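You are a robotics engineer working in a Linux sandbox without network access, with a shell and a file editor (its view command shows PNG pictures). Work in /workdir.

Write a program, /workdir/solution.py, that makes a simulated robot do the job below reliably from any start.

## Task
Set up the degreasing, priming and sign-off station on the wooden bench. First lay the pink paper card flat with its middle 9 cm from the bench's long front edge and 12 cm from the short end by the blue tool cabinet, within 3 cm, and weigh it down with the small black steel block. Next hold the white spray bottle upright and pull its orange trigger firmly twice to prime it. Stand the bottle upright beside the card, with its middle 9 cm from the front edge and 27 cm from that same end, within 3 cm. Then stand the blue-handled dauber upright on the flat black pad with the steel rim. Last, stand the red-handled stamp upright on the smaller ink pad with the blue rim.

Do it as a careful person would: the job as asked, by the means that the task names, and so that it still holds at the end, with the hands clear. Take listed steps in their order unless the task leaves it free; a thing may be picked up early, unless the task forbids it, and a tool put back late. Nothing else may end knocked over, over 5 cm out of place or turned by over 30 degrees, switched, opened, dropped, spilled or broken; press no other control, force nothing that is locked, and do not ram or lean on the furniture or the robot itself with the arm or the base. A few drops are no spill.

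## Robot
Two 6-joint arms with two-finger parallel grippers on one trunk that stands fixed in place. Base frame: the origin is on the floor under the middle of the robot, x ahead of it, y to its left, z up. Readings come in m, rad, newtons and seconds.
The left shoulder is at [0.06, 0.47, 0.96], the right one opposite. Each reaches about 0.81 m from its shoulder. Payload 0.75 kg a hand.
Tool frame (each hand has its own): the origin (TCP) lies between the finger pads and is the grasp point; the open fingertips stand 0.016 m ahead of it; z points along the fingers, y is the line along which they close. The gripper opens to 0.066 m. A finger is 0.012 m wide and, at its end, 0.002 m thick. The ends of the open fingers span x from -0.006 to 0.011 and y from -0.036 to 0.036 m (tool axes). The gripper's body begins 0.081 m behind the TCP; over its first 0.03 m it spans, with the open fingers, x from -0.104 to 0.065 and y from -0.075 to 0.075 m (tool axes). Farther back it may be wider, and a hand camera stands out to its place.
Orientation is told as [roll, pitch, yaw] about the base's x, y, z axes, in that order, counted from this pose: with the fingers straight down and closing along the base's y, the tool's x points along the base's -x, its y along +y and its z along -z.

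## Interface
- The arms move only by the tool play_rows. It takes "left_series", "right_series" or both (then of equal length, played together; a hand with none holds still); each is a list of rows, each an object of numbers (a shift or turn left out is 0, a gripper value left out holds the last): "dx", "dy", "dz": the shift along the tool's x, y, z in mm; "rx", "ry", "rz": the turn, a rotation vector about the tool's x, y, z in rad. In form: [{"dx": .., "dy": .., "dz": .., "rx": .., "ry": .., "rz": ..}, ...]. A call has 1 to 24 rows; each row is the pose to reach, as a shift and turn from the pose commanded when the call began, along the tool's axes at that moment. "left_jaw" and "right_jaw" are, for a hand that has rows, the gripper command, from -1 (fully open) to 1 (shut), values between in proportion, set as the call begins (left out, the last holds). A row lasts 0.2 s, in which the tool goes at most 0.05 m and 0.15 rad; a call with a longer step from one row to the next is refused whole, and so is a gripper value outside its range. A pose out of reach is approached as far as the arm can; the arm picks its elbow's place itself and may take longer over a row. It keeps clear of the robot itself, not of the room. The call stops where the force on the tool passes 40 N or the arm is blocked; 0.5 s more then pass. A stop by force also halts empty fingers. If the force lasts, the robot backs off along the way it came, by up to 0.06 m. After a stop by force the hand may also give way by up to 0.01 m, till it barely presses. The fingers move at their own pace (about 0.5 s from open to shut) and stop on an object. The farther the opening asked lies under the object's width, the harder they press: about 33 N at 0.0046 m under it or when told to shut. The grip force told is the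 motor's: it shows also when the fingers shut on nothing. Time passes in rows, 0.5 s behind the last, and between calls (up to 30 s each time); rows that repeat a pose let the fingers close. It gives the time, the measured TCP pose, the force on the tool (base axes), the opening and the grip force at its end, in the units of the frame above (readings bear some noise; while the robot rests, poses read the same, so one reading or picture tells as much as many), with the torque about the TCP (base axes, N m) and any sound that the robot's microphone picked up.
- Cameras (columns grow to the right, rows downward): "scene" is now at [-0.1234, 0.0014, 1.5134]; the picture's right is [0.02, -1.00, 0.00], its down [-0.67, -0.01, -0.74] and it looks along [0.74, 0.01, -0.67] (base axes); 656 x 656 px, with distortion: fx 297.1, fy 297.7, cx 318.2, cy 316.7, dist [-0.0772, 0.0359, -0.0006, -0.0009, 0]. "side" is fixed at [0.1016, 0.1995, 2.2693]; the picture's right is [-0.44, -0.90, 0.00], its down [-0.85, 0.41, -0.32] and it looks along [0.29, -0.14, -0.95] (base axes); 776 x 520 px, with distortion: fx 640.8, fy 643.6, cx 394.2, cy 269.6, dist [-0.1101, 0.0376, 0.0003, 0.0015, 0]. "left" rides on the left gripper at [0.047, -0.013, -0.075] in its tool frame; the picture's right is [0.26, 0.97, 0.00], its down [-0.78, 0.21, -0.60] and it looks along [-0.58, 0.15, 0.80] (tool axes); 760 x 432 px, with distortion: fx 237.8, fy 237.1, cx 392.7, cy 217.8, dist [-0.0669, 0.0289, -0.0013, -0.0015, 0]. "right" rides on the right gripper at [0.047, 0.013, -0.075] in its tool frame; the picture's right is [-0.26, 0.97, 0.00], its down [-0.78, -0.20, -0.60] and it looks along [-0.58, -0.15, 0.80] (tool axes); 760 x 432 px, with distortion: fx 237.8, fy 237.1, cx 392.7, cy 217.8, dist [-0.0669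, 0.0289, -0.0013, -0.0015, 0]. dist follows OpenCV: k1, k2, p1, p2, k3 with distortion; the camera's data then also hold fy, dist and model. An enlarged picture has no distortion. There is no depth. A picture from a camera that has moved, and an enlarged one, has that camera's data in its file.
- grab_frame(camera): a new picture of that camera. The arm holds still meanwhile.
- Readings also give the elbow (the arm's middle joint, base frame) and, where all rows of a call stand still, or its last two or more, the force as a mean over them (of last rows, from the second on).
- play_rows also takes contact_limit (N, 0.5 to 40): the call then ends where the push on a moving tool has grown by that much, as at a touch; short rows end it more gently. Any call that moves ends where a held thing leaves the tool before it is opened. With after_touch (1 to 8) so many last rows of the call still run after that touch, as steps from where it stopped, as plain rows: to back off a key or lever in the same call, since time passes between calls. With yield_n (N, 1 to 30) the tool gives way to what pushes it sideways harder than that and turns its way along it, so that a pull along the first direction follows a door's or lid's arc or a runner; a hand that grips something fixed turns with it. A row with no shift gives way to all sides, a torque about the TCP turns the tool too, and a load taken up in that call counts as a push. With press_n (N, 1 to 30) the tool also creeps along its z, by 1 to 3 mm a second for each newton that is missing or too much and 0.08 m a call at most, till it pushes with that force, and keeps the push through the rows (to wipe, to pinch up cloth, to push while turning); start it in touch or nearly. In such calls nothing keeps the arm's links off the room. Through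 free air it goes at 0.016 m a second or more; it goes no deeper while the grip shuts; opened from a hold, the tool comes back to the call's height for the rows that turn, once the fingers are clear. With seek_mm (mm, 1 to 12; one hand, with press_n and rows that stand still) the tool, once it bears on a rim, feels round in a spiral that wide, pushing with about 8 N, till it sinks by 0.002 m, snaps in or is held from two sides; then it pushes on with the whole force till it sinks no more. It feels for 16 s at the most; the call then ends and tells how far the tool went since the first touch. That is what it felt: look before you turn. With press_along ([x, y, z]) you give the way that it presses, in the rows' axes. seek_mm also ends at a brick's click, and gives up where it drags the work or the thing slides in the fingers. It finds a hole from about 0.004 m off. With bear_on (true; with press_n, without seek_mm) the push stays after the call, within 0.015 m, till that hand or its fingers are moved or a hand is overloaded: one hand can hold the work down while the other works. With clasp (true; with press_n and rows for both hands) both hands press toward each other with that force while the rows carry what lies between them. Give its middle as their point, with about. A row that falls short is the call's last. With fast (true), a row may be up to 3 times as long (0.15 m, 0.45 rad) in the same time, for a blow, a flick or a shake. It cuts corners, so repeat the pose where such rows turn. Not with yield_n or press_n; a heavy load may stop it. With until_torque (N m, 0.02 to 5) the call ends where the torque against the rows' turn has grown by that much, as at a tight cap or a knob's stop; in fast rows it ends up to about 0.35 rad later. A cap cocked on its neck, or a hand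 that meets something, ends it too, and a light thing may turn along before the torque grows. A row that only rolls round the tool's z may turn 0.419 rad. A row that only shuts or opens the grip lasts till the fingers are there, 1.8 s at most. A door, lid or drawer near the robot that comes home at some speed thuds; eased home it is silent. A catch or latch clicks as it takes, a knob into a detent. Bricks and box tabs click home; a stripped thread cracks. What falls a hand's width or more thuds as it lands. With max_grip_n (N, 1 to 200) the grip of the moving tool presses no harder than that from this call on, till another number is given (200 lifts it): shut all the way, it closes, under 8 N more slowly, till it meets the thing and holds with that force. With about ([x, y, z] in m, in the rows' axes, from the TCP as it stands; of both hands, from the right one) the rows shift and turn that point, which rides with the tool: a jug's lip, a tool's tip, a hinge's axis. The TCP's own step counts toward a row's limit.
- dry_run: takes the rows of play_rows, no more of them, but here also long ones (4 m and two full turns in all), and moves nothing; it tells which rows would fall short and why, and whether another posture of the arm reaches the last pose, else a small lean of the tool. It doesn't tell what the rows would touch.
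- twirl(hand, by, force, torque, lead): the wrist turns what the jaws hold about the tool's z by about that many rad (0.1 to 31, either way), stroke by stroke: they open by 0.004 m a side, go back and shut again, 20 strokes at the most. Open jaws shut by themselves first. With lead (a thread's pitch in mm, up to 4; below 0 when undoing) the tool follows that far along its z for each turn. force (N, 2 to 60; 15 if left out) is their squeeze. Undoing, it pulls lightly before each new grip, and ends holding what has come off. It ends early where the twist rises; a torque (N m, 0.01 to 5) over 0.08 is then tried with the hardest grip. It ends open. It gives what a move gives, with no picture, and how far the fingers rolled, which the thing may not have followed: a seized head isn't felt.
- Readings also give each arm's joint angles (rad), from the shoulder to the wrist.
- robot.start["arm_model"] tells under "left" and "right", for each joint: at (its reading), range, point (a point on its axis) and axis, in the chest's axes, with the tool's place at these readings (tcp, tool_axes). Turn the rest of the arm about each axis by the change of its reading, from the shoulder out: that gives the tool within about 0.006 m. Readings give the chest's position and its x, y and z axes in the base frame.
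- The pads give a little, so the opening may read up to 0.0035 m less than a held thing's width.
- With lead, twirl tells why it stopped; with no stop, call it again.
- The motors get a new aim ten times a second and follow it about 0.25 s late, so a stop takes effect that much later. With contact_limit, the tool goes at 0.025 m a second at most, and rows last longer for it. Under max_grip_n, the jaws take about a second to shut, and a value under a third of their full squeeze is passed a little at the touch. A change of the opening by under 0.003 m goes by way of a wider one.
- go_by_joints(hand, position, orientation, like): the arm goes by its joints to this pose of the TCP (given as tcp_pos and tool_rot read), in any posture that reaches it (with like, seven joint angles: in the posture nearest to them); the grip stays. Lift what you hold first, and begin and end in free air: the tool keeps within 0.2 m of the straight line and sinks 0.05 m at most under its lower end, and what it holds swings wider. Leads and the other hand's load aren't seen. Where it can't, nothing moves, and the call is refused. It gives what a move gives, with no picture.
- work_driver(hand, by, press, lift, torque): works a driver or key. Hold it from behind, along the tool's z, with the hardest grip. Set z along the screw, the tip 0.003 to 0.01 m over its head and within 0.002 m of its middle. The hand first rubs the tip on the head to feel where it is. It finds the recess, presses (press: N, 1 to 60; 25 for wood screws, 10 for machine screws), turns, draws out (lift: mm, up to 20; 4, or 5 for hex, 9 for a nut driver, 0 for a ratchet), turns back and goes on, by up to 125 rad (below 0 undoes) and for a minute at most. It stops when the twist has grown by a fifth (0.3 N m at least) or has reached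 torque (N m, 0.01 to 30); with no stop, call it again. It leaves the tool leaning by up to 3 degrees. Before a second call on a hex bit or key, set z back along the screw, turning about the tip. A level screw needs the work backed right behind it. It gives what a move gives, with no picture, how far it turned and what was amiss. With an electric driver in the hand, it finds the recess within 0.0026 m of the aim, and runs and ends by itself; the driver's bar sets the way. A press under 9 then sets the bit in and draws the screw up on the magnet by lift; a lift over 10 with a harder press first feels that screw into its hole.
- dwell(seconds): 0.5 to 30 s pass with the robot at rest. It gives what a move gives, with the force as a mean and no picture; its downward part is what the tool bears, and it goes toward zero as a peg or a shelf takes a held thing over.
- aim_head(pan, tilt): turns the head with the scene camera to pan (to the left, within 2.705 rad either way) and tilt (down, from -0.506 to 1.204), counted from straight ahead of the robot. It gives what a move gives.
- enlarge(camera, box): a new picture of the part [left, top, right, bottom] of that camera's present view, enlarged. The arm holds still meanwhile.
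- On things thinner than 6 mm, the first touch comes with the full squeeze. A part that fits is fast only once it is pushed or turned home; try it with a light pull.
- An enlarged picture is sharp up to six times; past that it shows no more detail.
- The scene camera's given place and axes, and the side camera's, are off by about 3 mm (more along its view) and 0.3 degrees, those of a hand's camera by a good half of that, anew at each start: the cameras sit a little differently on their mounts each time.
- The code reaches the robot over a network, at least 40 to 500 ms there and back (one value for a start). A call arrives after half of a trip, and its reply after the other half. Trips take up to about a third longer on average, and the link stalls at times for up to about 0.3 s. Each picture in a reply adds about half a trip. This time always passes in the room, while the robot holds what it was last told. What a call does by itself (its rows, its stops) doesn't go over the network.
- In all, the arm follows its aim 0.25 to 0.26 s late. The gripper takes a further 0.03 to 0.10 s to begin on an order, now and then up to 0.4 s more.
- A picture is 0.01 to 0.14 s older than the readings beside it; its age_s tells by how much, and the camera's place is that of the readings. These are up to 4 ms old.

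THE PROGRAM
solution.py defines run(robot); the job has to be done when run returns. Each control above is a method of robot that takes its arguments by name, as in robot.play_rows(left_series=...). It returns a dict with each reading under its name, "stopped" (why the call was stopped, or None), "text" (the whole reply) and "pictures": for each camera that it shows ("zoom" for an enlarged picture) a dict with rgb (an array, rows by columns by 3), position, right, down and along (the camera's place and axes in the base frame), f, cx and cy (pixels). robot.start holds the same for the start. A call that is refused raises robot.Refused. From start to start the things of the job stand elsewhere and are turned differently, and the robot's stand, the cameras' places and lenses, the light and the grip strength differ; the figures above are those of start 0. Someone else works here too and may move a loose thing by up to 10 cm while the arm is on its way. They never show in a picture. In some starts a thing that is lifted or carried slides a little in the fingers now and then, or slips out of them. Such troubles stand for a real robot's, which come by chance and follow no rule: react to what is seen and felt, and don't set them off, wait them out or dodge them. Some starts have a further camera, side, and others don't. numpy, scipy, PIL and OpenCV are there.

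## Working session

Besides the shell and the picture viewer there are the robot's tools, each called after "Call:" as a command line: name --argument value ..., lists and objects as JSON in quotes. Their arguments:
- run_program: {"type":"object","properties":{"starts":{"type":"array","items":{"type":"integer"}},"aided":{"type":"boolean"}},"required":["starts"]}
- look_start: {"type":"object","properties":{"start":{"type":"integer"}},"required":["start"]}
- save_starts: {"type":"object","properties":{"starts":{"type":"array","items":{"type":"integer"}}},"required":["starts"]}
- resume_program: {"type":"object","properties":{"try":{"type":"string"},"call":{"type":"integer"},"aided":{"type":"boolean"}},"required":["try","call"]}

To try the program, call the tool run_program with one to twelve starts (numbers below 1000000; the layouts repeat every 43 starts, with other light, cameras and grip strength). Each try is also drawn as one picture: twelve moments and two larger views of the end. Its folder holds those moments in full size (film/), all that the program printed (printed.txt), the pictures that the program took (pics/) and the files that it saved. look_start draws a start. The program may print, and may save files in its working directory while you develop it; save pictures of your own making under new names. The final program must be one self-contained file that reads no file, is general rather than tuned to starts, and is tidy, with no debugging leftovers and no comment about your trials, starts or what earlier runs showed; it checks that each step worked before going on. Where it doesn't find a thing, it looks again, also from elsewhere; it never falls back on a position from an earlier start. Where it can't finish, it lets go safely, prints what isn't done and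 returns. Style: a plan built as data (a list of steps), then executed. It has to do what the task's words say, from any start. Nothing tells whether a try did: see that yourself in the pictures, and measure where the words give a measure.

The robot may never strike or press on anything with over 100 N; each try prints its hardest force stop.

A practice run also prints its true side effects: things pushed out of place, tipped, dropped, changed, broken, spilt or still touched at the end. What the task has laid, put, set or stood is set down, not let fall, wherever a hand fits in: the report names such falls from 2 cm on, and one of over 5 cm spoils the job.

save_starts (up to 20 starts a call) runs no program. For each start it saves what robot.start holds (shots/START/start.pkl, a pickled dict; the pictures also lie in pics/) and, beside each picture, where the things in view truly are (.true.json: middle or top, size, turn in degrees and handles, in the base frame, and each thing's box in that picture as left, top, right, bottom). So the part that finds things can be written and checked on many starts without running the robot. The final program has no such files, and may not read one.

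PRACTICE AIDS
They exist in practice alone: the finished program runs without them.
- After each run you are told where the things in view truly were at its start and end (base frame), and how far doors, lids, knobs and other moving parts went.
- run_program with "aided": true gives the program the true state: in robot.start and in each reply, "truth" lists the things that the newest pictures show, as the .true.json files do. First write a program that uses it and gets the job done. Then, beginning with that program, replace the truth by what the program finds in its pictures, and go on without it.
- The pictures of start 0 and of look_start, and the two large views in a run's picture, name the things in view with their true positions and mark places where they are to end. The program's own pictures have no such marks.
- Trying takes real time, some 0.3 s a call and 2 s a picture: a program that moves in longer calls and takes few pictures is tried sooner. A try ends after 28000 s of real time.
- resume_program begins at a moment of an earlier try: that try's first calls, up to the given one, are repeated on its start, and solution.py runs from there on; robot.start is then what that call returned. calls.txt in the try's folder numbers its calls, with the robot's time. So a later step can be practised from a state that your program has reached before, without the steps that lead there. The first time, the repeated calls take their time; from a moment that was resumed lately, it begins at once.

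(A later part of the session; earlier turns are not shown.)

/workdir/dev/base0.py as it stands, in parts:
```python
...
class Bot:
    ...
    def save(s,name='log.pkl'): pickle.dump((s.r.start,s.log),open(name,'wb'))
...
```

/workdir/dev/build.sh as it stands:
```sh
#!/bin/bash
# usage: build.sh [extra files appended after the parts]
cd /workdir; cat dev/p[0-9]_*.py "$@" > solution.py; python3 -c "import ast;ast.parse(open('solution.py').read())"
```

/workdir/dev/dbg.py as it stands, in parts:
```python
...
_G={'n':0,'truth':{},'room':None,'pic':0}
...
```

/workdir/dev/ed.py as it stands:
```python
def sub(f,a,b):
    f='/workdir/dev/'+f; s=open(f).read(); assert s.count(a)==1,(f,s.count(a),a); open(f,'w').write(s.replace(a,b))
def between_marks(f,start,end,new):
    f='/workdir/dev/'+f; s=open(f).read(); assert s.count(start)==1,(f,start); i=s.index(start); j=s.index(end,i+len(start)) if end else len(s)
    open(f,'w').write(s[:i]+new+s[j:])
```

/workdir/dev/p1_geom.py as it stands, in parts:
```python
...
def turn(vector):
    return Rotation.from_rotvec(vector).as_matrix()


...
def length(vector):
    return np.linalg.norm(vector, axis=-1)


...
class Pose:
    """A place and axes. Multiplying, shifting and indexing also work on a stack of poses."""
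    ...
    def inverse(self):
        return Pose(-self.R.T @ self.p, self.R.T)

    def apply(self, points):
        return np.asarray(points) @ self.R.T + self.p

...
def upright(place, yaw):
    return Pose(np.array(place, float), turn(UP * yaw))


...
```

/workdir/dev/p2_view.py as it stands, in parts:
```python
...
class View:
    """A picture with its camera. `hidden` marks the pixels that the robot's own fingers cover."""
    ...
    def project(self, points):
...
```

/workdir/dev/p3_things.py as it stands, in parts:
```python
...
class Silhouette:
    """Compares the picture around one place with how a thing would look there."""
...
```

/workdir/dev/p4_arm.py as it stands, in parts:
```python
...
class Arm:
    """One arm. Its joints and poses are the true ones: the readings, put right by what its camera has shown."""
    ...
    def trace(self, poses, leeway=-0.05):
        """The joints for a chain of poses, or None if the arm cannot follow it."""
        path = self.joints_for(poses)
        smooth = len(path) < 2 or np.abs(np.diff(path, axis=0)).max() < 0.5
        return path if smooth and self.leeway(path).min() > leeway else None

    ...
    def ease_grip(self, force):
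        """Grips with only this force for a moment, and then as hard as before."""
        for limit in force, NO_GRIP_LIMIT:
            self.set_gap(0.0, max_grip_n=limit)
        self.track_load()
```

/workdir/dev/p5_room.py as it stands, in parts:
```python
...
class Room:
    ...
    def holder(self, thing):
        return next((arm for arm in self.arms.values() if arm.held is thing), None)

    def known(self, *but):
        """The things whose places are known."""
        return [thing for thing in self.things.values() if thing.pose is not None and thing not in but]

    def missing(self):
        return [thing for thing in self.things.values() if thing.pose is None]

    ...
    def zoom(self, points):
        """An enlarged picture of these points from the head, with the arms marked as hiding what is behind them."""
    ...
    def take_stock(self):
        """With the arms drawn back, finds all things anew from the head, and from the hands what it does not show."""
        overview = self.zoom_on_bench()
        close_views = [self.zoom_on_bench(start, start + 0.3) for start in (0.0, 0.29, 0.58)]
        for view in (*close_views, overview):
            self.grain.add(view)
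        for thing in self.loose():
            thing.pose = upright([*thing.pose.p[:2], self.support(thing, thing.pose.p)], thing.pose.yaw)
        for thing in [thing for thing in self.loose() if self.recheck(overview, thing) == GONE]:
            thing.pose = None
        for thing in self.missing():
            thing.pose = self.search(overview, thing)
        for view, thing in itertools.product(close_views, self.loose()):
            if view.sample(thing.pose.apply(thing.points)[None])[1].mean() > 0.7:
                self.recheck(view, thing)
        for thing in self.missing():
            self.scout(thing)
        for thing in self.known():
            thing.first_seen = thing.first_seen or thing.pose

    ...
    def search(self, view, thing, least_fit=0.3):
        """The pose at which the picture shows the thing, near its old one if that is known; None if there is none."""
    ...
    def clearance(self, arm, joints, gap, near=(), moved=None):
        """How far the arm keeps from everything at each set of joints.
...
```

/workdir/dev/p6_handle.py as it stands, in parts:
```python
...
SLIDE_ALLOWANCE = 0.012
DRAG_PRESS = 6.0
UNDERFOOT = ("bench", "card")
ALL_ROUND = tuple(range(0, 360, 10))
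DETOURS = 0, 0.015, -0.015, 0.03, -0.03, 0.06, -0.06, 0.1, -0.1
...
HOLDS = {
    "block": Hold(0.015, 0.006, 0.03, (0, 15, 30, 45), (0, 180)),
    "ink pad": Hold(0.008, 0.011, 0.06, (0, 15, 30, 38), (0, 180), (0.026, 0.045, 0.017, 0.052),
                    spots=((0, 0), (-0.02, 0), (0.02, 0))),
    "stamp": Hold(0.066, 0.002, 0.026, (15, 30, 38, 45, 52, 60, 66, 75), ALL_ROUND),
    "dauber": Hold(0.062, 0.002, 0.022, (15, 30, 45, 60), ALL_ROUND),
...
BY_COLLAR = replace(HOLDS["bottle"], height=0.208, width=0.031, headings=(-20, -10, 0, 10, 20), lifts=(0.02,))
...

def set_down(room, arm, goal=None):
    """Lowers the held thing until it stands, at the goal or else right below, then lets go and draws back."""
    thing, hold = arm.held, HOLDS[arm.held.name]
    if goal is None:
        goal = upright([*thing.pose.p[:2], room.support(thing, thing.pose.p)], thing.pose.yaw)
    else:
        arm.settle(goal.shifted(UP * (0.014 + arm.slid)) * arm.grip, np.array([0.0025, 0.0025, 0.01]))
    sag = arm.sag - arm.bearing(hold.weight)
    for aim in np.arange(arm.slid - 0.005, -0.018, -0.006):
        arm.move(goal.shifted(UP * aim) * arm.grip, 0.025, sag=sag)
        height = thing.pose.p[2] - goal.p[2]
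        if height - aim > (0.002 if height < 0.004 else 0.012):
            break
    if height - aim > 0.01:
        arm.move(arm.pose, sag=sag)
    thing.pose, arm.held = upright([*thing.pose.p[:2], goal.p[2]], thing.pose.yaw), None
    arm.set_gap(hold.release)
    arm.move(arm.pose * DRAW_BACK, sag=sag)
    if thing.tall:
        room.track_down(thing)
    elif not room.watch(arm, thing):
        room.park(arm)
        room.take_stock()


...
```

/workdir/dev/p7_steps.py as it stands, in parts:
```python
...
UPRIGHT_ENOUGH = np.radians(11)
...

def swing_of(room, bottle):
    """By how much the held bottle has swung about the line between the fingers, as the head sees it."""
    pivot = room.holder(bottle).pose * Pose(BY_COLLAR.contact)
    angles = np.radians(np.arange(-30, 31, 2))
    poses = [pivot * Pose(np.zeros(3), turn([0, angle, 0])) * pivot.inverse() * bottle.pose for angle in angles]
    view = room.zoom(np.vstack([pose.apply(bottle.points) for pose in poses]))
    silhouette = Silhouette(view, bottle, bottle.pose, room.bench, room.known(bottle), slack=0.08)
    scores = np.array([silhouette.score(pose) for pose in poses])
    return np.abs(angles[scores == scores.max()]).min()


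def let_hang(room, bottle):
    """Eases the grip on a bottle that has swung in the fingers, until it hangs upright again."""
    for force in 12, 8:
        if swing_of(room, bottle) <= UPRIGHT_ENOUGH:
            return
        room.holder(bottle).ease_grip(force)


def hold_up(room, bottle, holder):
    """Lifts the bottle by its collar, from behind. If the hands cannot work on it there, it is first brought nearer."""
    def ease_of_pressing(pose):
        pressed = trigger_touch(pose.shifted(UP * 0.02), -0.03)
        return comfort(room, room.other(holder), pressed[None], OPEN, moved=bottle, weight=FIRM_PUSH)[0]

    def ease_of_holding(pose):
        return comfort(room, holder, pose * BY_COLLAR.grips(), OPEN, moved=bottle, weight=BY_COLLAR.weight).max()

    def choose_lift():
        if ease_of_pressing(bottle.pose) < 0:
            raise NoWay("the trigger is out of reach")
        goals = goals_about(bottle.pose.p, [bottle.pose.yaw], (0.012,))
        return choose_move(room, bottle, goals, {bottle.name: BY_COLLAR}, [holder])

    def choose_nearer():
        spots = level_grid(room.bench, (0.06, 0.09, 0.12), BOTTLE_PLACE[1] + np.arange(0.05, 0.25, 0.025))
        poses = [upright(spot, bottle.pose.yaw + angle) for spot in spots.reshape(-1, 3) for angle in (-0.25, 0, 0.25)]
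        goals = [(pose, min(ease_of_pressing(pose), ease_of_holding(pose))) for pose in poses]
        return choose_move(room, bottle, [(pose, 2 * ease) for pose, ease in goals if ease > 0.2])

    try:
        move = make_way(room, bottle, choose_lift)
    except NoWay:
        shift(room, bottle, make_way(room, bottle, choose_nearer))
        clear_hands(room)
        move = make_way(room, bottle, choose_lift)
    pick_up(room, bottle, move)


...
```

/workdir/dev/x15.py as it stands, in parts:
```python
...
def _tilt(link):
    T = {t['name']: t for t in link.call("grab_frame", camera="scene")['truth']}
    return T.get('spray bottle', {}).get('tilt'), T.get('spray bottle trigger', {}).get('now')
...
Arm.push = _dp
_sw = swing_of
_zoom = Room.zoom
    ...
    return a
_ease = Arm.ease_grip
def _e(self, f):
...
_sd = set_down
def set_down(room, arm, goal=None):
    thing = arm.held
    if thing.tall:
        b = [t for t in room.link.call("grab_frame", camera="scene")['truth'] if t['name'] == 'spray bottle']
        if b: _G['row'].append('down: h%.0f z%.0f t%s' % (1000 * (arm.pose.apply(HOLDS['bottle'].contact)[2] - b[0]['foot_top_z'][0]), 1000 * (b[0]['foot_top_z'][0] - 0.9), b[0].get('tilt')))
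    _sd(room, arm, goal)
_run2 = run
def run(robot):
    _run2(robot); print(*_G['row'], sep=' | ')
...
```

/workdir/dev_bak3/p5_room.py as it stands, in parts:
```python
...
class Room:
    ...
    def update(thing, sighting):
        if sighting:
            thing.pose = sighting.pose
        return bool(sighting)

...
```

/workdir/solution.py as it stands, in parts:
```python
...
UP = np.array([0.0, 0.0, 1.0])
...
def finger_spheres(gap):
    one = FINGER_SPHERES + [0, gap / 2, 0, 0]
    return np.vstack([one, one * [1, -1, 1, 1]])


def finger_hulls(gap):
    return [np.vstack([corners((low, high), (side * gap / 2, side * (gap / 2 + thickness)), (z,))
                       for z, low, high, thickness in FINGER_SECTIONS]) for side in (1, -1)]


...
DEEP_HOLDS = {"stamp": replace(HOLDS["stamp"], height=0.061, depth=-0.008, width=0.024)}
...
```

```bash
cd /workdir && cat dev/ed.py && sed -n 1,93p dev/p1_geom.py | grep -n "def \|class " && python3 - <<'E'
exec(open('dev/ed.py').read())
sub('p5_room.py','''        for thing in self.missing():
            thing.pose = self.search(overview, thing)
        for view, thing''','''        for thing in [thing for thing in self.things.values() if thing.pose is None or thing.tall]:
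            thing.pose = self.search(overview, thing) or thing.pose
        for view, thing''')
sub('p6_handle.py','''def set_down(room, arm, goal=None):
    """Lowers the held thing until it stands, at the goal or else right below, then lets go and draws back."""
    thing, hold = arm.held, HOLDS[arm.held.name]
''','''def swung_pose(room, arm):
    """The pose of the held bottle, which may have swung about the line between the fingers, as the head sees it."""
    bottle, pivot = arm.held, arm.pose * Pose(BY_COLLAR.contact)
    angles = np.radians(sorted(range(-30, 31, 2), key=abs))
    poses = [pivot * Pose(np.zeros(3), turn([0, angle, 0])) * pivot.inverse() * bottle.pose for angle in angles]
    view = room.zoom(np.vstack([pose.apply(bottle.points) for pose in poses]))
    return max(poses, key=Silhouette(view, bottle, bottle.pose, room.bench, room.known(bottle), slack=0.08).score)


def allow_for_swing(room, arm):
    """Notes how the held bottle has swung, if the hand has the room to stand it upright by tilting."""
    pose = swung_pose(room, arm)
    grip = pose.inverse() * arm.pose
    joints = arm.trace(upright(pose.p, pose.yaw) * grip)
    if pose.tilt > SLIGHT_TILT and joints is not None and room.clearance(arm, joints, arm.gap)[0] > 0.005:
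        arm.held.pose, arm.grip = pose, grip


def set_down(room, arm, goal=None):
    """Lowers the held thing until it stands, at the goal or else right below, then lets go and draws back."""
    thing, hold = arm.held, HOLDS[arm.held.name]
    if thing.tall:
        allow_for_swing(room, arm)
''')
sub('p6_handle.py','''DRAG_PRESS = 6.0
''','''DRAG_PRESS = 6.0
SLIGHT_TILT = np.radians(5)
''')
between_marks('p7_steps.py','def swing_of(room, bottle):','def hold_up(room','''def let_hang(room, holder):
    """Eases the grip on a bottle that has swung in the fingers, until it hangs upright again."""
    for force in 12, 8:
        if swung_pose(room, holder).tilt <= UPRIGHT_ENOUGH:
            return
        holder.ease_grip(force)


''')
sub('p7_steps.py','let_hang(room, bottle)','let_hang(room, holder)')
E
sed -n 28,75p dev/p1_geom.py; grep -n "def let_hang" -B4 -A14 dev/p7_steps.py
```

```text
def sub(f,a,b):
    f='/workdir/dev/'+f; s=open(f).read(); assert s.count(a)==1,(f,s.count(a),a); open(f,'w').write(s.replace(a,b))
def between_marks(f,start,end,new):
    f='/workdir/dev/'+f; s=open(f).read(); assert s.count(start)==1,(f,start); i=s.index(start); j=s.index(end,i+len(start)) if end else len(s)
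    open(f,'w').write(s[:i]+new+s[j:])
5:class Trouble(Exception):
9:class Moved(Trouble):
13:class NoWay(Trouble):
17:def turn(vector):
21:def turn_vector(matrix):
25:def length(vector):
29:def unit(vector):
33:def ramp(value, low, high):
38:class Pose:
43:    def __mul__(self, other):
46:    def __getitem__(self, index):
49:    def inverse(self):
52:    def apply(self, points):
55:    def shifted(self, shift):
58:    def nudged(self, twist):
62:    def twist_to(self, other):
66:    def yaw(self):
70:def stack(poses):
74:def upright(place, yaw):
78:def corners(xs, ys, zs):
82:def slab(size_x, size_y, bottom, top, rounding=0.0):
89:def rings(*levels):

def unit(vector):
    return vector / np.linalg.norm(vector, axis=-1, keepdims=True)


def ramp(value, low, high):
    return np.clip((value - low) / (high - low), 0.0, 1.0)


@dataclass
class Pose:
    """A place and axes. Multiplying, shifting and indexing also work on a stack of poses."""
    p: np.ndarray
    R: np.ndarray = field(default_factory=lambda: np.eye(3))

    def __mul__(self, other):
        return Pose(self.p + (self.R @ other.p[..., None])[..., 0], self.R @ other.R)

    def __getitem__(self, index):
        return Pose(self.p[index], self.R[index])

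    def inverse(self):
        return Pose(-self.R.T @ self.p, self.R.T)

    def apply(self, points):
        return np.asarray(points) @ self.R.T + self.p

    def shifted(self, shift):
        return Pose(self.p + shift, self.R)

    def nudged(self, twist):
        """Shifted by twist[:3] and turned about its own origin by twist[3:]."""
        return Pose(self.p + twist[:3], turn(twist[3:]) @ self.R)

    def twist_to(self, other):
        return np.r_[other.p - self.p, turn_vector(other.R @ self.R.T)]

    @property
    def yaw(self):
        return np.arctan2(self.R[1, 0] - self.R[0, 1], self.R[0, 0] + self.R[1, 1])


def stack(poses):
    return Pose(np.array([pose.p for pose in poses]), np.array([pose.R for pose in poses]))


def upright(place, yaw):
    return Pose(np.array(place, float), turn(UP * yaw))
114-    if grip_height > BY_COLLAR.height + SLIDE_ALLOWANCE or holder.gap < holder.held_gap - 0.0045:
115-        raise Trouble("the bottle has slid down in the fingers")
116-
117-
118:def let_hang(room, holder):
119-    """Eases the grip on a bottle that has swung in the fingers, until it hangs upright again."""
120-    for force in 12, 8:
121-        if swung_pose(room, holder).tilt <= UPRIGHT_ENOUGH:
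122-            return
123-        holder.ease_grip(force)
124-
125-
126-def hold_up(room, bottle, holder):
127-    """Lifts the bottle by its collar, from behind. If the hands cannot work on it there, it is first brought nearer."""
128-    def ease_of_pressing(pose):
129-        pressed = trigger_touch(pose.shifted(UP * 0.02), -0.03)
130-        return comfort(room, room.other(holder), pressed[None], OPEN, moved=bottle, weight=FIRM_PUSH)[0]
131-
132-    def ease_of_holding(pose):
```

```bash
cd /workdir && python3 - <<'E'
exec(open('dev/ed.py').read())
sub('p1_geom.py','''self.R[0, 0] + self.R[1, 1])
''','''self.R[0, 0] + self.R[1, 1])

    @property
    def tilt(self):
        return np.arctan2(length(self.R[:2, 2]), self.R[2, 2])
''')
between_marks('x15.py','_sw = swing_of','_ease = Arm.ease_grip','''_sw = swung_pose
def swung_pose(room, arm):
    a = _sw(room, arm); t = _tilt(room.link)[0]
    _G['row'].append('saw %.0f true %s g%.1f' % (np.degrees(a.tilt), t, 1000 * arm.gap))
    return a
_sg = Arm.set_gap
def _sg2(self, gap, **k):
    near = abs(gap - HOLDS['bottle'].release) < 1e-6
    t0 = near and _tilt(self.link)[0]
    _sg(self, gap, **k)
    if near: _G['row'].append('release t%s->%s' % (t0, _tilt(self.link)[0]))
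Arm.set_gap = _sg2
''')
sub('x15.py',"    _sd(room, arm, goal)\n","    _sd(room, arm, goal)\n    if thing.tall: _G['row'].append('after t%s' % _tilt(room.link)[0])\n")
E
bash dev/build.sh dev/dbg.py dev/x15.py
```

```text
(no output)
```

Call:
run_program --starts '[187,219,246,137]' --aided true

```text
start 187: the program ran to its end; ended at 309 s after 218 calls; force stops 0; side effects: none; picture: runs/065_start187/film.png
truly, at the start (base frame, m): index card middle [0.476, -0.173, 0.901], turned -180.0 degrees; fitting bench top top [0.78, 0.8, 0.9], turned -90.0 degrees; setting block middle [0.461, -0.386, 0.912], turned 176.0 degrees; spray bottle middle [0.505, -0.059, 1.035], turned 90.0 degrees; spray bottle trigger middle [0.505, -0.095, 1.125], turned to -0.0 degrees (shut 0.0, open 20.0); primer dauber middle [0.535, 0.388, 0.942], turned -134.0 degrees; primer pad middle [0.529, 0.276, 0.909], turned 117.0 degrees; rubber stamp middle [0.579, -0.267, 0.939], turned 56.0 degrees; ink pad middle [0.689, -0.165, 0.907], turned 39.0 degrees
truly, at the end (base frame, m): index card middle [0.521, -0.279, 0.901], turned 179.0 degrees; fitting bench top top [0.78, 0.8, 0.9], turned -90.0 degrees; setting block middle [0.518, -0.279, 0.915], turned 179.0 degrees; spray bottle middle [0.522, -0.133, 1.035], turned 100.0 degrees; spray bottle trigger middle [0.529, -0.169, 1.125], turned to -0.0 degrees (shut 0.0, open 20.0); primer dauber middle [0.529, 0.274, 0.961], turned 154.0 degrees; primer pad middle [0.529, 0.276, 0.909], turned 117.0 degrees; rubber stamp middle [0.691, -0.168, 0.953], turned 32.0 degrees; ink pad middle [0.689, -0.165, 0.907], turned 39.0 degrees; plastic cup middle [0.55, 0.51, 0.95], turned -180.0 degrees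; kitchen scale tare button middle [0.514, 0.675, 0.919], slid to -0.0 (shut 0.0, open 0.002)
truly, parts that move: spray bottle trigger turns from 0 (shut) to 20 (open) degrees: -0 at the start, -0 to 20 on the way, -0 at the end; kitchen scale tare button slides from 0 (shut) to 2 (open) mm: -0 at the start, -0 to -0 on the way, -0 at the end; warming oven heat dial turns from 0 (shut) to 270 (open) degrees: -0 at the start, -0 to -0 on the way, -0 at the end; warming oven door turns from 0 (shut) to 110 (open) degrees: 0 at the start, 0 to 0 on the way, 0 at the end; right fitting bench drawer slides from 0 (shut) to 465 (open) mm: 0 at the start, 0 to 0 on the way, 0 at the end
All steps are done.
STAMP d-8 t38 g22.8 | h208 dyaw 0 t1 | l slant 20 g32.5 | 1/14.1@9(24) | 1/20.0@11(28) | 1/20.0@14(25) | 1/20.0@15(30) | saw 2 true 1 g32.5 | 1/15.2@9(26) | 1/20.0@11(27) | 1/20.0@13(29) | 1/20.0@15(30) | saw 2 true 1 g32.5 | down: h208 z16 t0 | saw 2 true 0 g32.5 | release t0->0 | after t0 | h194 dyaw 0 t0 | r slant 172 g28.9 | down: h194 z29 t1 | saw 1 true 1 g28.9 | release t0->0 | after t0 | STAMP d-8 t60 g23.3

start 219: the program ran to its end; ended at 447 s after 281 calls; force stops 1, the hardest at 40 N; side effects: none; picture: runs/065_start219/film.png
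truly, at the start (base frame, m): index card middle [0.498, -0.083, 0.901], turned 180.0 degrees; fitting bench top top [0.78, 0.85, 0.9], turned -90.0 degrees; setting block middle [0.48, -0.32, 0.912], turned 180.0 degrees; spray bottle middle [0.549, 0.03, 1.035], turned 90.0 degrees; spray bottle trigger middle [0.549, -0.006, 1.125], turned to -0.0 degrees (shut 0.0, open 20.0); primer dauber middle [0.477, 0.299, 0.942], turned -64.0 degrees; primer pad middle [0.56, 0.226, 0.909], turned -93.0 degrees; rubber stamp middle [0.721, -0.313, 0.939], turned -128.0 degrees; ink pad middle [0.548, -0.237, 0.907], turned -78.0 degrees; plastic cup middle [0.55, 0.56, 0.95], turned 180.0 degrees; kitchen scale tare button middle [0.514, 0.725, 0.919], slid to -0.0 (shut 0.0, open 0.002); adhesive nozzle middle [0.69, 0.505, 0.93], turned 180.0 degrees; adhesive nozzle middle [0.72, 0.585, 0.93], turned 180.0 degrees; sponge middle [0.75, 0.4, 0.916]; measuring jug middle [0.73, 0.24, 0.972], turned 20.0 degrees; kitchen scale middle [0.6, 0.78, 0.909], turned -90.0 degrees
truly, at the end (base frame, m): index card middle [0.503, -0.231, 0.901], turned -179.0 degrees; fitting bench top top [0.78, 0.85, 0.9], turned -90.0 degrees; setting block middle [0.491, -0.233, 0.915], turned 122.0 degrees; spray bottle middle [0.511, -0.072, 1.035], turned 98.0 degrees; spray bottle trigger middle [0.516, -0.108, 1.125], turned to -0.0 degrees (shut 0.0, open 20.0); primer dauber middle [0.556, 0.223, 0.961], turned -95.0 degrees; primer pad middle [0.56, 0.226, 0.909], turned -93.0 degrees; rubber stamp middle [0.594, -0.233, 0.954], turned -94.0 degrees; ink pad middle [0.589, -0.234, 0.908], turned -89.0 degrees; plastic cup middle [0.55, 0.56, 0.95], turned 180.0 degrees; kitchen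 scale tare button middle [0.514, 0.725, 0.919], slid to -0.0 (shut 0.0, open 0.002)
truly, parts that move: spray bottle trigger turns from 0 (shut) to 20 (open) degrees: -0 at the start, -0 to 20 on the way, -0 at the end; kitchen scale tare button slides from 0 (shut) to 2 (open) mm: -0 at the start, -0 to -0 on the way, -0 at the end; warming oven heat dial turns from 0 (shut) to 270 (open) degrees: -0 at the start, -0 to -0 on the way, -0 at the end; warming oven door turns from 0 (shut) to 110 (open) degrees: 0 at the start, 0 to 0 on the way, 0 at the end; right fitting bench drawer slides from 0 (shut) to 465 (open) mm: 0 at the start, 0 to 0 on the way, 0 at the end
Setback: the right arm was stopped: stopped in row 2 (right hand): the force on the tool passed its limit at 40 N (the readings are from after the stop); the commanded pose is now the measured one.
All steps are done.
h192 dyaw 0 t1 | l slant 20 g28.6 | down: h192 z25 t0 | saw 0 true 0 g28.6 | release t0->0 | after t0 | h207 dyaw 0 t0 | l slant 20 g32.4 | 0/14.0@9(23) | 0/19.2@11(25) | 0/20.0@13(27) | 0/20.0@15(29) | saw 0 true 0 g32.4 | 0/13.9@10(24) | 0/18.5@12(24) | 0/20.0@13(27) | 2/18.7@10(24) | 2/20.0@13(30) | 2/20.0@15(31) | saw 4 true 2 g29.6 | down: h211 z15 t2 | saw 2 true 2 g29.6 | release t0->0 | after t0 | h194 dyaw 0 t0 | l slant 20 g28.4 | down: h193 z25 t1 | saw 2 true 1 g28.4 | release t0->0 | after t0 | STAMP d-8 t52 g53.7 | STAMP d-8 t52 g22.6

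start 246: the program ran to its end; ended at 337 s after 256 calls; force stops 0; side effects: none; picture: runs/065_start246/film.png
truly, at the start (base frame, m): index card middle [0.43, -0.243, 0.901], turned -180.0 degrees; fitting bench top top [0.73, 0.75, 0.9], turned -90.0 degrees; setting block middle [0.419, -0.429, 0.912], turned -149.0 degrees; spray bottle middle [0.404, -0.086, 1.035], turned 90.0 degrees; spray bottle trigger middle [0.404, -0.122, 1.125], turned to -0.0 degrees (shut 0.0, open 20.0); primer dauber middle [0.442, 0.313, 0.942], turned -180.0 degrees; primer pad middle [0.492, 0.078, 0.909], turned -43.0 degrees; rubber stamp middle [0.527, -0.38, 0.939], turned 61.0 degrees; ink pad middle [0.616, -0.198, 0.907], turned 54.0 degrees; plastic cup middle [0.5, 0.46, 0.95], turned -180.0 degrees; kitchen scale tare button middle [0.464, 0.625, 0.919], slid to -0.0 (shut 0.0, open 0.002); adhesive nozzle middle [0.64, 0.405, 0.93], turned -180.0 degrees; kitchen scale middle [0.55, 0.68, 0.909], turned -90.0 degrees; adhesive nozzle middle [0.67, 0.485, 0.93], turned -180.0 degrees; sponge middle [0.7, 0.3, 0.916]; adhesive nozzle middle [0.745, 0.43, 0.93], turned -180.0 degrees
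truly, at the end (base frame, m): index card middle [0.462, -0.307, 0.901], turned 178.0 degrees; fitting bench top top [0.73, 0.75, 0.9], turned -90.0 degrees; setting block middle [0.465, -0.306, 0.915], turned -121.0 degrees; spray bottle middle [0.47, -0.179, 1.035], turned 84.0 degrees; spray bottle trigger middle [0.467, -0.216, 1.125], turned to -0.0 degrees (shut 0.0, open 20.0); primer dauber middle [0.488, 0.076, 0.961], turned 126.0 degrees; primer pad middle [0.492, 0.078, 0.909], turned -43.0 degrees; rubber stamp middle [0.618, -0.198, 0.953], turned 62.0 degrees; ink pad middle [0.617, -0.198, 0.907], turned 54.0 degrees; kitchen scale tare button middle [0.464, 0.625, 0.919], slid to -0.0 (shut 0.0, open 0.002); plastic cup middle [0.5, 0.46, 0.95], turned -180.0 degrees; kitchen scale middle [0.55, 0.68, 0.909], turned -90.0 degrees
truly, parts that move: spray bottle trigger turns from 0 (shut) to 20 (open) degrees: -0 at the start, -0 to 20 on the way, -0 at the end; kitchen scale tare button slides from 0 (shut) to 2 (open) mm: -0 at the start, -0 to -0 on the way, -0 at the end; warming oven door turns from 0 (shut) to 110 (open) degrees: 0 at the start, 0 to 0 on the way, 0 at the end; warming oven heat dial turns from 0 (shut) to 270 (open) degrees: -0 at the start, -0 to -0 on the way, -0 at the end; right fitting bench drawer slides from 0 (shut) to 465 (open) mm: 0 at the start, 0 to 0 on the way, 0 at the end
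All steps are done.
STAMP d-8 t45 g22.9 | h207 dyaw 0 t0 | l slant 0 g32.1 | 1/18.7@11(21) | 2/20.0@13(22) | 2/20.0@15(25) | saw 2 true 3 g31.5 | 2/20.0@8(19) | 3/20.0@14(25) | 3/20.0@15(27) | saw 2 true 3 g31.0 | down: h211 z15 t3 | saw 2 true 3 g31.0 | release t3->0 | after t0 | h193 dyaw 0 t0 | r slant 180 g28.8 | down: h198 z22 t1 | saw 1 true 1 g27.7 | release t0->0 | after t0 | STAMP d-8 t38 g22.6

start 137: the program ran to its end; ended at 306 s after 218 calls; force stops 0; side effects: none; picture: runs/065_start137/film.png
truly, at the start (base frame, m): index card middle [0.567, -0.18, 0.901], turned -180.0 degrees; fitting bench top top [0.83, 0.75, 0.9], turned -90.0 degrees; setting block middle [0.53, -0.42, 0.912], turned -180.0 degrees; spray bottle middle [0.522, -0.082, 1.035], turned 90.0 degrees; spray bottle trigger middle [0.522, -0.118, 1.125], turned to -0.0 degrees (shut 0.0, open 20.0); primer dauber middle [0.544, 0.274, 0.942], turned 59.0 degrees; primer pad middle [0.572, 0.152, 0.909], turned -117.0 degrees; rubber stamp middle [0.565, -0.301, 0.939], turned 125.0 degrees; ink pad middle [0.733, -0.234, 0.907], turned -83.0 degrees; plastic cup middle [0.6, 0.46, 0.95], turned -180.0 degrees; kitchen scale tare button middle [0.564, 0.625, 0.919], slid to -0.0 (shut 0.0, open 0.002); kitchen scale middle [0.65, 0.68, 0.909], turned -90.0 degrees; adhesive nozzle middle [0.74, 0.405, 0.93], turned -180.0 degrees; adhesive nozzle middle [0.77, 0.485, 0.93], turned -180.0 degrees
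truly, at the end (base frame, m): index card middle [0.572, -0.334, 0.901], turned -179.0 degrees; fitting bench top top [0.83, 0.75, 0.9], turned -90.0 degrees; setting block middle [0.575, -0.332, 0.915], turned -178.0 degrees; spray bottle middle [0.573, -0.183, 1.035], turned 90.0 degrees; spray bottle trigger middle [0.573, -0.22, 1.125], turned to -0.0 degrees (shut 0.0, open 20.0); primer dauber middle [0.57, 0.149, 0.961], turned 63.0 degrees; primer pad middle [0.572, 0.152, 0.909], turned -117.0 degrees; rubber stamp middle [0.734, -0.233, 0.953], turned 118.0 degrees; ink pad middle [0.734, -0.234, 0.907], turned -83.0 degrees; kitchen scale tare button middle [0.564, 0.625, 0.919], slid to -0.0 (shut 0.0, open 0.002); plastic cup middle [0.6, 0.46, 0.95], turned -180.0 degrees
truly, parts that move: spray bottle trigger turns from 0 (shut) to 20 (open) degrees: -0 at the start, -0 to 20 on the way, -0 at the end; kitchen scale tare button slides from 0 (shut) to 2 (open) mm: -0 at the start, -0 to -0 on the way, -0 at the end; warming oven heat dial turns from 0 (shut) to 270 (open) degrees: -0 at the start, -0 to -0 on the way, -0 at the end; warming oven door turns from 0 (shut) to 110 (open) degrees: 0 at the start, 0 to 0 on the way, 0 at the end; right fitting bench drawer slides from 0 (shut) to 465 (open) mm: 0 at the start, 0 to 0 on the way, 0 at the end
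All steps are done.
STAMP d-8 t45 g22.7 | h207 dyaw 0 t0 | l slant 20 g32.2 | 0/12.6@10(23) | 0/17.4@11(24) | 0/20.0@13(26) | 0/20.0@14(25) | saw 2 true 0 g32.2 | 0/13.4@9(23) | 0/19.5@9(25) | 0/20.0@12(27) | 0/20.0@14(28) | saw 2 true 0 g32.2 | down: h207 z16 t0 | saw 2 true 0 g32.2 | release t0->0 | after t0 | h195 dyaw 0 t1 | r slant 172 g28.6 | down: h196 z29 t1 | saw 1 true 1 g28.6 | release t0->0 | after t0 | STAMP d-8 t60 g22.6
```

```bash
cd /workdir && bash dev/build.sh && grep -n "class View" -A32 dev/p2_view.py | head -60 && cat > dev/t55.py <<'E'
import sys,pickle,numpy as np,cv2
sys.path.insert(0,'/workdir')
from solution import *
from PIL import Image
ims=[]
for n in (274,278,282):
    d=pickle.load(open(f'/workdir/runs/062_start219/look{n}.pkl','rb'))
    v=View.__new__(View); v.__dict__.update(d['view']); v.pose=Pose(*d['view']['pose']); b=Pose(*d['bench'])
    im=np.array(v.rgb); im=(im*255 if im.max()<2 else im).astype('uint8').copy()
    im=cv2.resize(im,None,fx=3,fy=3,interpolation=cv2.INTER_CUBIC)
    for x,c in ((0.33,(0,255,0)),(0.32,(255,255,0))):
        for line in ([(x,y,0) for y in np.linspace(0.018,0.25,40)],[(x,0.018,z) for z in np.linspace(0,0.1,20)]):
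            for p in v.project(b.apply(line)): cv2.circle(im,tuple((p*3+1).astype(int).tolist()),2,c,-1)
    ims.append(im[0:800,600:1800])
Image.fromarray(np.vstack(ims[:2])).save('/workdir/m.png')
E
python3 dev/t55.py; grep -n "stamp\|TROUBLE" runs/065_start219/trace.txt | tail -14 | cut -c1-150
```

```text
8:class View:
9-    """A picture with its camera. `hidden` marks the pixels that the robot's own fingers cover."""
10-
11-    def __init__(self, picture):
12-        self.rgb = picture["rgb"]
13-        u, _, vt = np.linalg.svd(np.column_stack([picture["right"], picture["down"], picture["along"]]))
14-        self.pose = Pose(np.array(picture["position"], float), u @ vt)
15-        self.focal = np.array([picture["f"], picture.get("fy", picture["f"])])
16-        self.centre = np.array([picture["cx"], picture["cy"]])
17-        self.dist = np.array(picture.get("dist", np.zeros(5)), float)
18-        self.hidden = np.zeros(self.rgb.shape[:2], np.uint8)
19-        self.wood = WOOD_TINT * 230
20-
21-    def placed(self, pose):
22-        view = copy.copy(self)
23-        view.pose = pose
24-        return view
25-
26-    def project(self, points):
27-        local = (np.asarray(points) - self.pose.p) @ self.pose.R
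28-        x, y = np.moveaxis(local[..., :2] / np.maximum(local[..., 2:], 1e-3), -1, 0)
29-        k1, k2, p1, p2 = self.dist[:4]
30-        r2 = np.minimum(x * x + y * y, 9.0)
31-        gain = 1 + k1 * r2 + k2 * r2 * r2
32-        bent = np.stack([x * gain + 2 * p1 * x * y + p2 * (r2 + 2 * x * x),
33-                         y * gain + 2 * p2 * x * y + p1 * (r2 + 2 * y * y)], -1)
34-        return np.clip(bent * self.focal + self.centre, -2e4, 2e4)
35-
36-    def on_level(self, pixels, height):
37-        """The points at this height that are seen at these pixels."""
38-        matrix = np.array([[self.focal[0], 0, self.centre[0]], [0, self.focal[1], self.centre[1]], [0, 0, 1]])
39-        flat = cv2.undistortPoints(np.array(pixels, float).reshape(-1, 1, 2), matrix, self.dist)[:, 0]
40-        rays = np.c_[flat, np.ones(len(flat))] @ self.pose.R.T
368:[238] choose stamp right head 33 tilt 52 top True turn 38 goal [157.9 115.7  13. ] lift 26.0 1.2
369:[238] choose stamp right head 33 tilt 52 top True turn 38 goal [157.9 115.7  13. ] lift 26.0 1.2
377:[243]   hand stamp seen (0.84, 0.99) moved [-1.7  1.3] 1 true [ 5.1 -2.1]
381:[245]   hand stamp seen (0.89, 1.0) moved [0. 0.] 0 true [ 5.1 -2.1]
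385:[247]   hand stamp seen (0.92, 1.0) moved [0.  0.5] 0 true [ 5.1 -1.6]
390:[249] TROUBLE the right arm was stopped: stopped in row 2 (right hand): the force on the tool passed its limit at 40 N (the readings are from afte
397:[255] STEP stand the stamp on the ink pad
398:[255] choose stamp right head 34 tilt 52 top True turn 37 goal [162.  114.8  13. ] lift 26.0 0.6
399:[255] choose stamp right head 34 tilt 52 top True turn 37 goal [162.  114.8  13. ] lift 26.0 0.6
403:[257]   hand stamp seen (0.84, 1.0) moved [-0.9  0.8] 0 true [ 5.1 -2.1]
407:[259]   hand stamp seen (0.89, 1.0) moved [-0.3  0.1] 0 true [ 4.8 -2. ]
411:[261]   hand stamp seen (0.92, 1.0) moved [0. 0.] 1 true [ 4.8 -2. ]
439:[276]   hand stamp seen (0.89, 0.46) moved [1.6 0.9] 22 true [ 4.6 -0.3]
440:[276] DONE True {'stamp': [164.0, 119.0], 'ink pad': [162.0, 115.0]}
```

View /workdir/m.png

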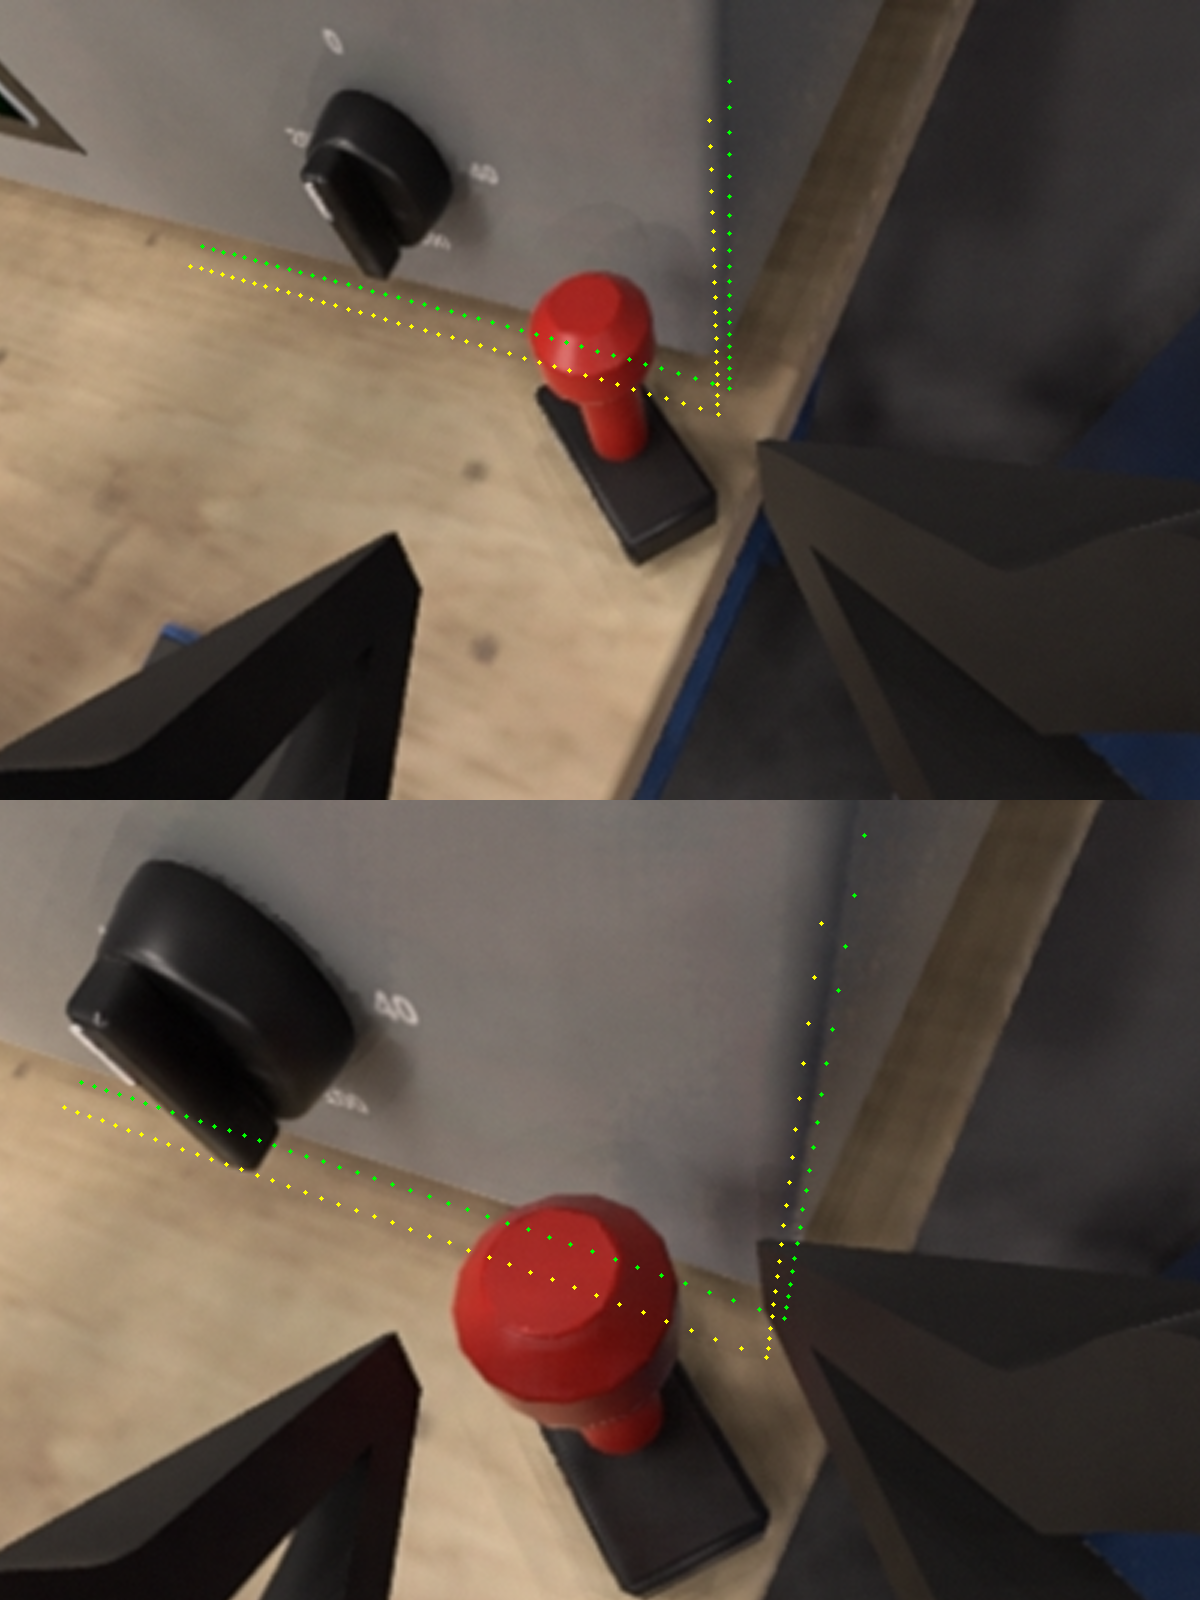

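```bash
cd /workdir && sed -n 386,391p runs/065_start219/trace.txt | cut -c1-140; sed -n 412,416p runs/065_start219/trace.txt | cut -c1-140; python3 - <<'E'
import sys,pickle,numpy as np
sys.path.insert(0,'/workdir')
from solution import *
for run,n,head,tilt,gap in (('062',265,33,60,.0523),('062',278,34,52,.0509),('065',247,33,52,.0537),('065',261,34,52,.051)):
    d=pickle.load(open(f'/workdir/runs/{run}_start219/look{n}.pkl','rb'))
    b=Pose(*d['bench']); st=Pose(*d['things']['stamp']); h=DEEP_HOLDS['stamp']; R=Pose(*d['tool']).R
    tool=Pose(st.apply(UP*h.height)-R@h.contact,R)
    s=finger_spheres(d['gap']); m=b.inverse().apply(tool.apply(s[:,:3]))
    print(run,n,d['gap'],'max x',(m[:,0]+s[:,3]).max().round(4),m[np.argmax(m[:,0]+s[:,3])].round(3), 'hull',b.inverse().apply(tool.apply(np.vstack(finger_hulls(d['gap']))))[:,0].max().round(4))
E
sed -n 1,200p dev/t40.py | head -70
```

```text
[248] play r 2  t 389.5 F [-32.4, -5.9, 3.1] gap 0.0511 0.0  
[248]    at [ 728.7 -313.2   55.7] miss [-1.1 -1.1  1.9] [ 0.1 -0.2 -0.2] dq [ -1. -10.  14.   7.  -7.  -6.] lead [  4.  12. -21. -21.   1. 
[249] play r 2  t 390.9 F [-3.8, -1.7, 4.8] gap 0.0537 0.0 stopped in row 2 (right hand): the force on the tool passed its limit at 40 N (th
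[249]    at [ 728.4 -312.3   55.7] miss [-1.4 -0.2  2. ] [0.4 0.5 0. ] dq [-2. -4. -2. -2. 14. 10.] lead [-0.  0. -0.  0. -0.  0.]
[249] TROUBLE the right arm was stopped: stopped in row 2 (right hand): the force on the tool passed its limit at 40 N (the readings are fro
[250] play r 6  t 392.9 F [21.4, 2.3, -0.8] gap 0.0506 0.0  
[262] play r 2  t 417.1 F [-28.7, -3.7, 0.7] gap 0.0503 0.1  
[262]    at [ 728.9 -312.2   54.3] miss [-0.5  0.2  0.6] [-0.1  0.3 -0.2] dq [  1.  -2.  -1. -10.   3.  14.] lead [  1.  23. -18.   7.  14. 
[263] play r 1 {'right_jaw': 1.0} t 418.8 F [-8.1, -0.2, 2.6] gap 0.0226 25.3  
[264] play r 4  t 420.4 F [3.8, 0.5, -7.0] gap 0.0226 24.9  
[264]    at [ 728.9 -311.3   89.8] miss [-0.9 -0.6 -3.7] [-0.3  0.3  0.1] dq [-0.  0.  8. -2. -1. -4.] lead [  0. -26. -24.  -4.  21.  12.]
062 265 0.0523 max x 0.3259 [0.323 0.025 0.051] hull 0.3271
062 278 0.0509 max x 0.3235 [0.321 0.024 0.048] hull 0.325
065 247 0.0518 max x 0.3239 [0.321 0.023 0.048] hull 0.3254
065 261 0.0506 max x 0.3231 [0.32  0.023 0.048] hull 0.3247
# offline planning: the thing that the hand goes for is moved at the k-th reach
import io,contextlib
src=open('/workdir/dev/t7.py').read().split("if __name__")[0]; exec(src)
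def jit(p,s=0.002,a=0.04): return upright(p.p+np.r_[rng.normal(size=2)*s,0],p.yaw+rng.normal()*a)
S={}
def nudge(room,thing):
    if S.get('to') is not None:
        thing.pose=S['to']; return True
    for _ in range(50):
        d=rng.uniform(0.04,0.1); a=rng.uniform(0,2*np.pi); g=upright([*(thing.pose.p[:2]+d*np.array([np.cos(a),np.sin(a)])),0.9],thing.pose.yaw+rng.normal()*0.1)
        pts=room.bench.inverse().apply(g.apply(thing.points))
        if pts[:,:2].min()>0.005 and pts[:,0].max()<0.325 and elbow_room(room,thing,g)>0.005 and all(thing.foot(g).spacing(o.foot())>0.005 for o in room.known(thing)):
            thing.pose=g; out.append(f'<{thing.name} to {(room.bench.inverse().apply(g.p)[:2]*1000).round()}>'); return True
def reach(room,thing):
    S['n']+=1
    if S['when']==-1 and thing.name=='stamp' and room.pulls and not S.get('did'):
        S['did']=True
        if nudge(room,room.things[rng.choice(['stamp','ink pad'])]): raise Moved('moved')
    if S['when']==-2 and thing.name=='dauber' and room.pulls and not S.get('did'):
        S['did']=True
        if nudge(room,room.things[rng.choice(['dauber','primer pad'])]): raise Moved('moved')
    if S['when']==-3 and thing.name=='bottle' and not S.get('did'):
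        S['did']=True
        if nudge(room,thing): raise Moved('moved')
    if S['n']==S['when'] and nudge(room,thing): raise Moved('moved')
def _home(thing):
    unmoved = length(thing.pose.p - thing.first_seen.p) < NOTABLE_SHIFT
    thing.home = thing.home or (thing.pose if unmoved else thing.first_seen)
def shift(room,thing,m):
    reach(room,thing); say(room,thing,m); (globals().get('note_home') or _home)(thing); thing.pose=jit(m.goal)
def drag(room,thing,m):
    reach(room,thing); out.append('DRAG'); say(room,thing,m)
    if 'note_home' in globals(): note_home(thing)
    thing.pose=jit(m.goal)
def carry(room,thing,m,**k):
    shift(room,thing,m); room.pulls=2; raise Moved('primed')
def pick_up(room,thing,m):
    if m.hold is BY_COLLAR:
        reach(room,thing); out.append('PRIME'); say(room,thing,m); note_home(thing); thing.pose=jit(m.goal); room.pulls=2; raise Moved('primed')
def clear_hands(room): pass
def trial(s,seed,when,to=None,show=True):
    global rng,out
    rng=np.random.default_rng(1000*seed+s); room=true_room(s); out=[]; t0=time.time(); room.take_stock=lambda:None
    for t in room.things.values(): t.pose=t.first_seen=jit(t.pose)
    S.update(did=False,n=0,when=when or rng.integers(1,8),to=to); buf=io.StringIO()
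    try:
        with contextlib.redirect_stdout(buf): carry_out_plan(room)
    except Trouble as e: pass
    bad=[st.names[0] for st in PLAN if not is_done(room,st)]
    T=room.things; ov=T['ink pad'].foot().spacing(T['card'].foot())
    if show: print('BAD' if bad else 'ok ',s,seed,S['when'],f'{time.time()-t0:.0f}s',' | '.join(out),bad or '',dict(room.setbacks) or '',f'overlap {-ov*1000:.0f}' if ov<-0.003 else '',flush=True)
    return room
if __name__=='__main__':
    import os
    if os.environ.get('HS'): HOLDS['bottle'].headings=eval(os.environ['HS'])
    if os.environ.get('HH'): HOLDS['bottle'].height=eval(os.environ['HH'])
    seeds=range(*map(int,sys.argv[1].split(':'))); when=int(sys.argv[2])
    for seed in seeds:
        for s in map(int,sys.argv[3:]) if len(sys.argv)>3 else range(43): trial(s,seed,when)
```

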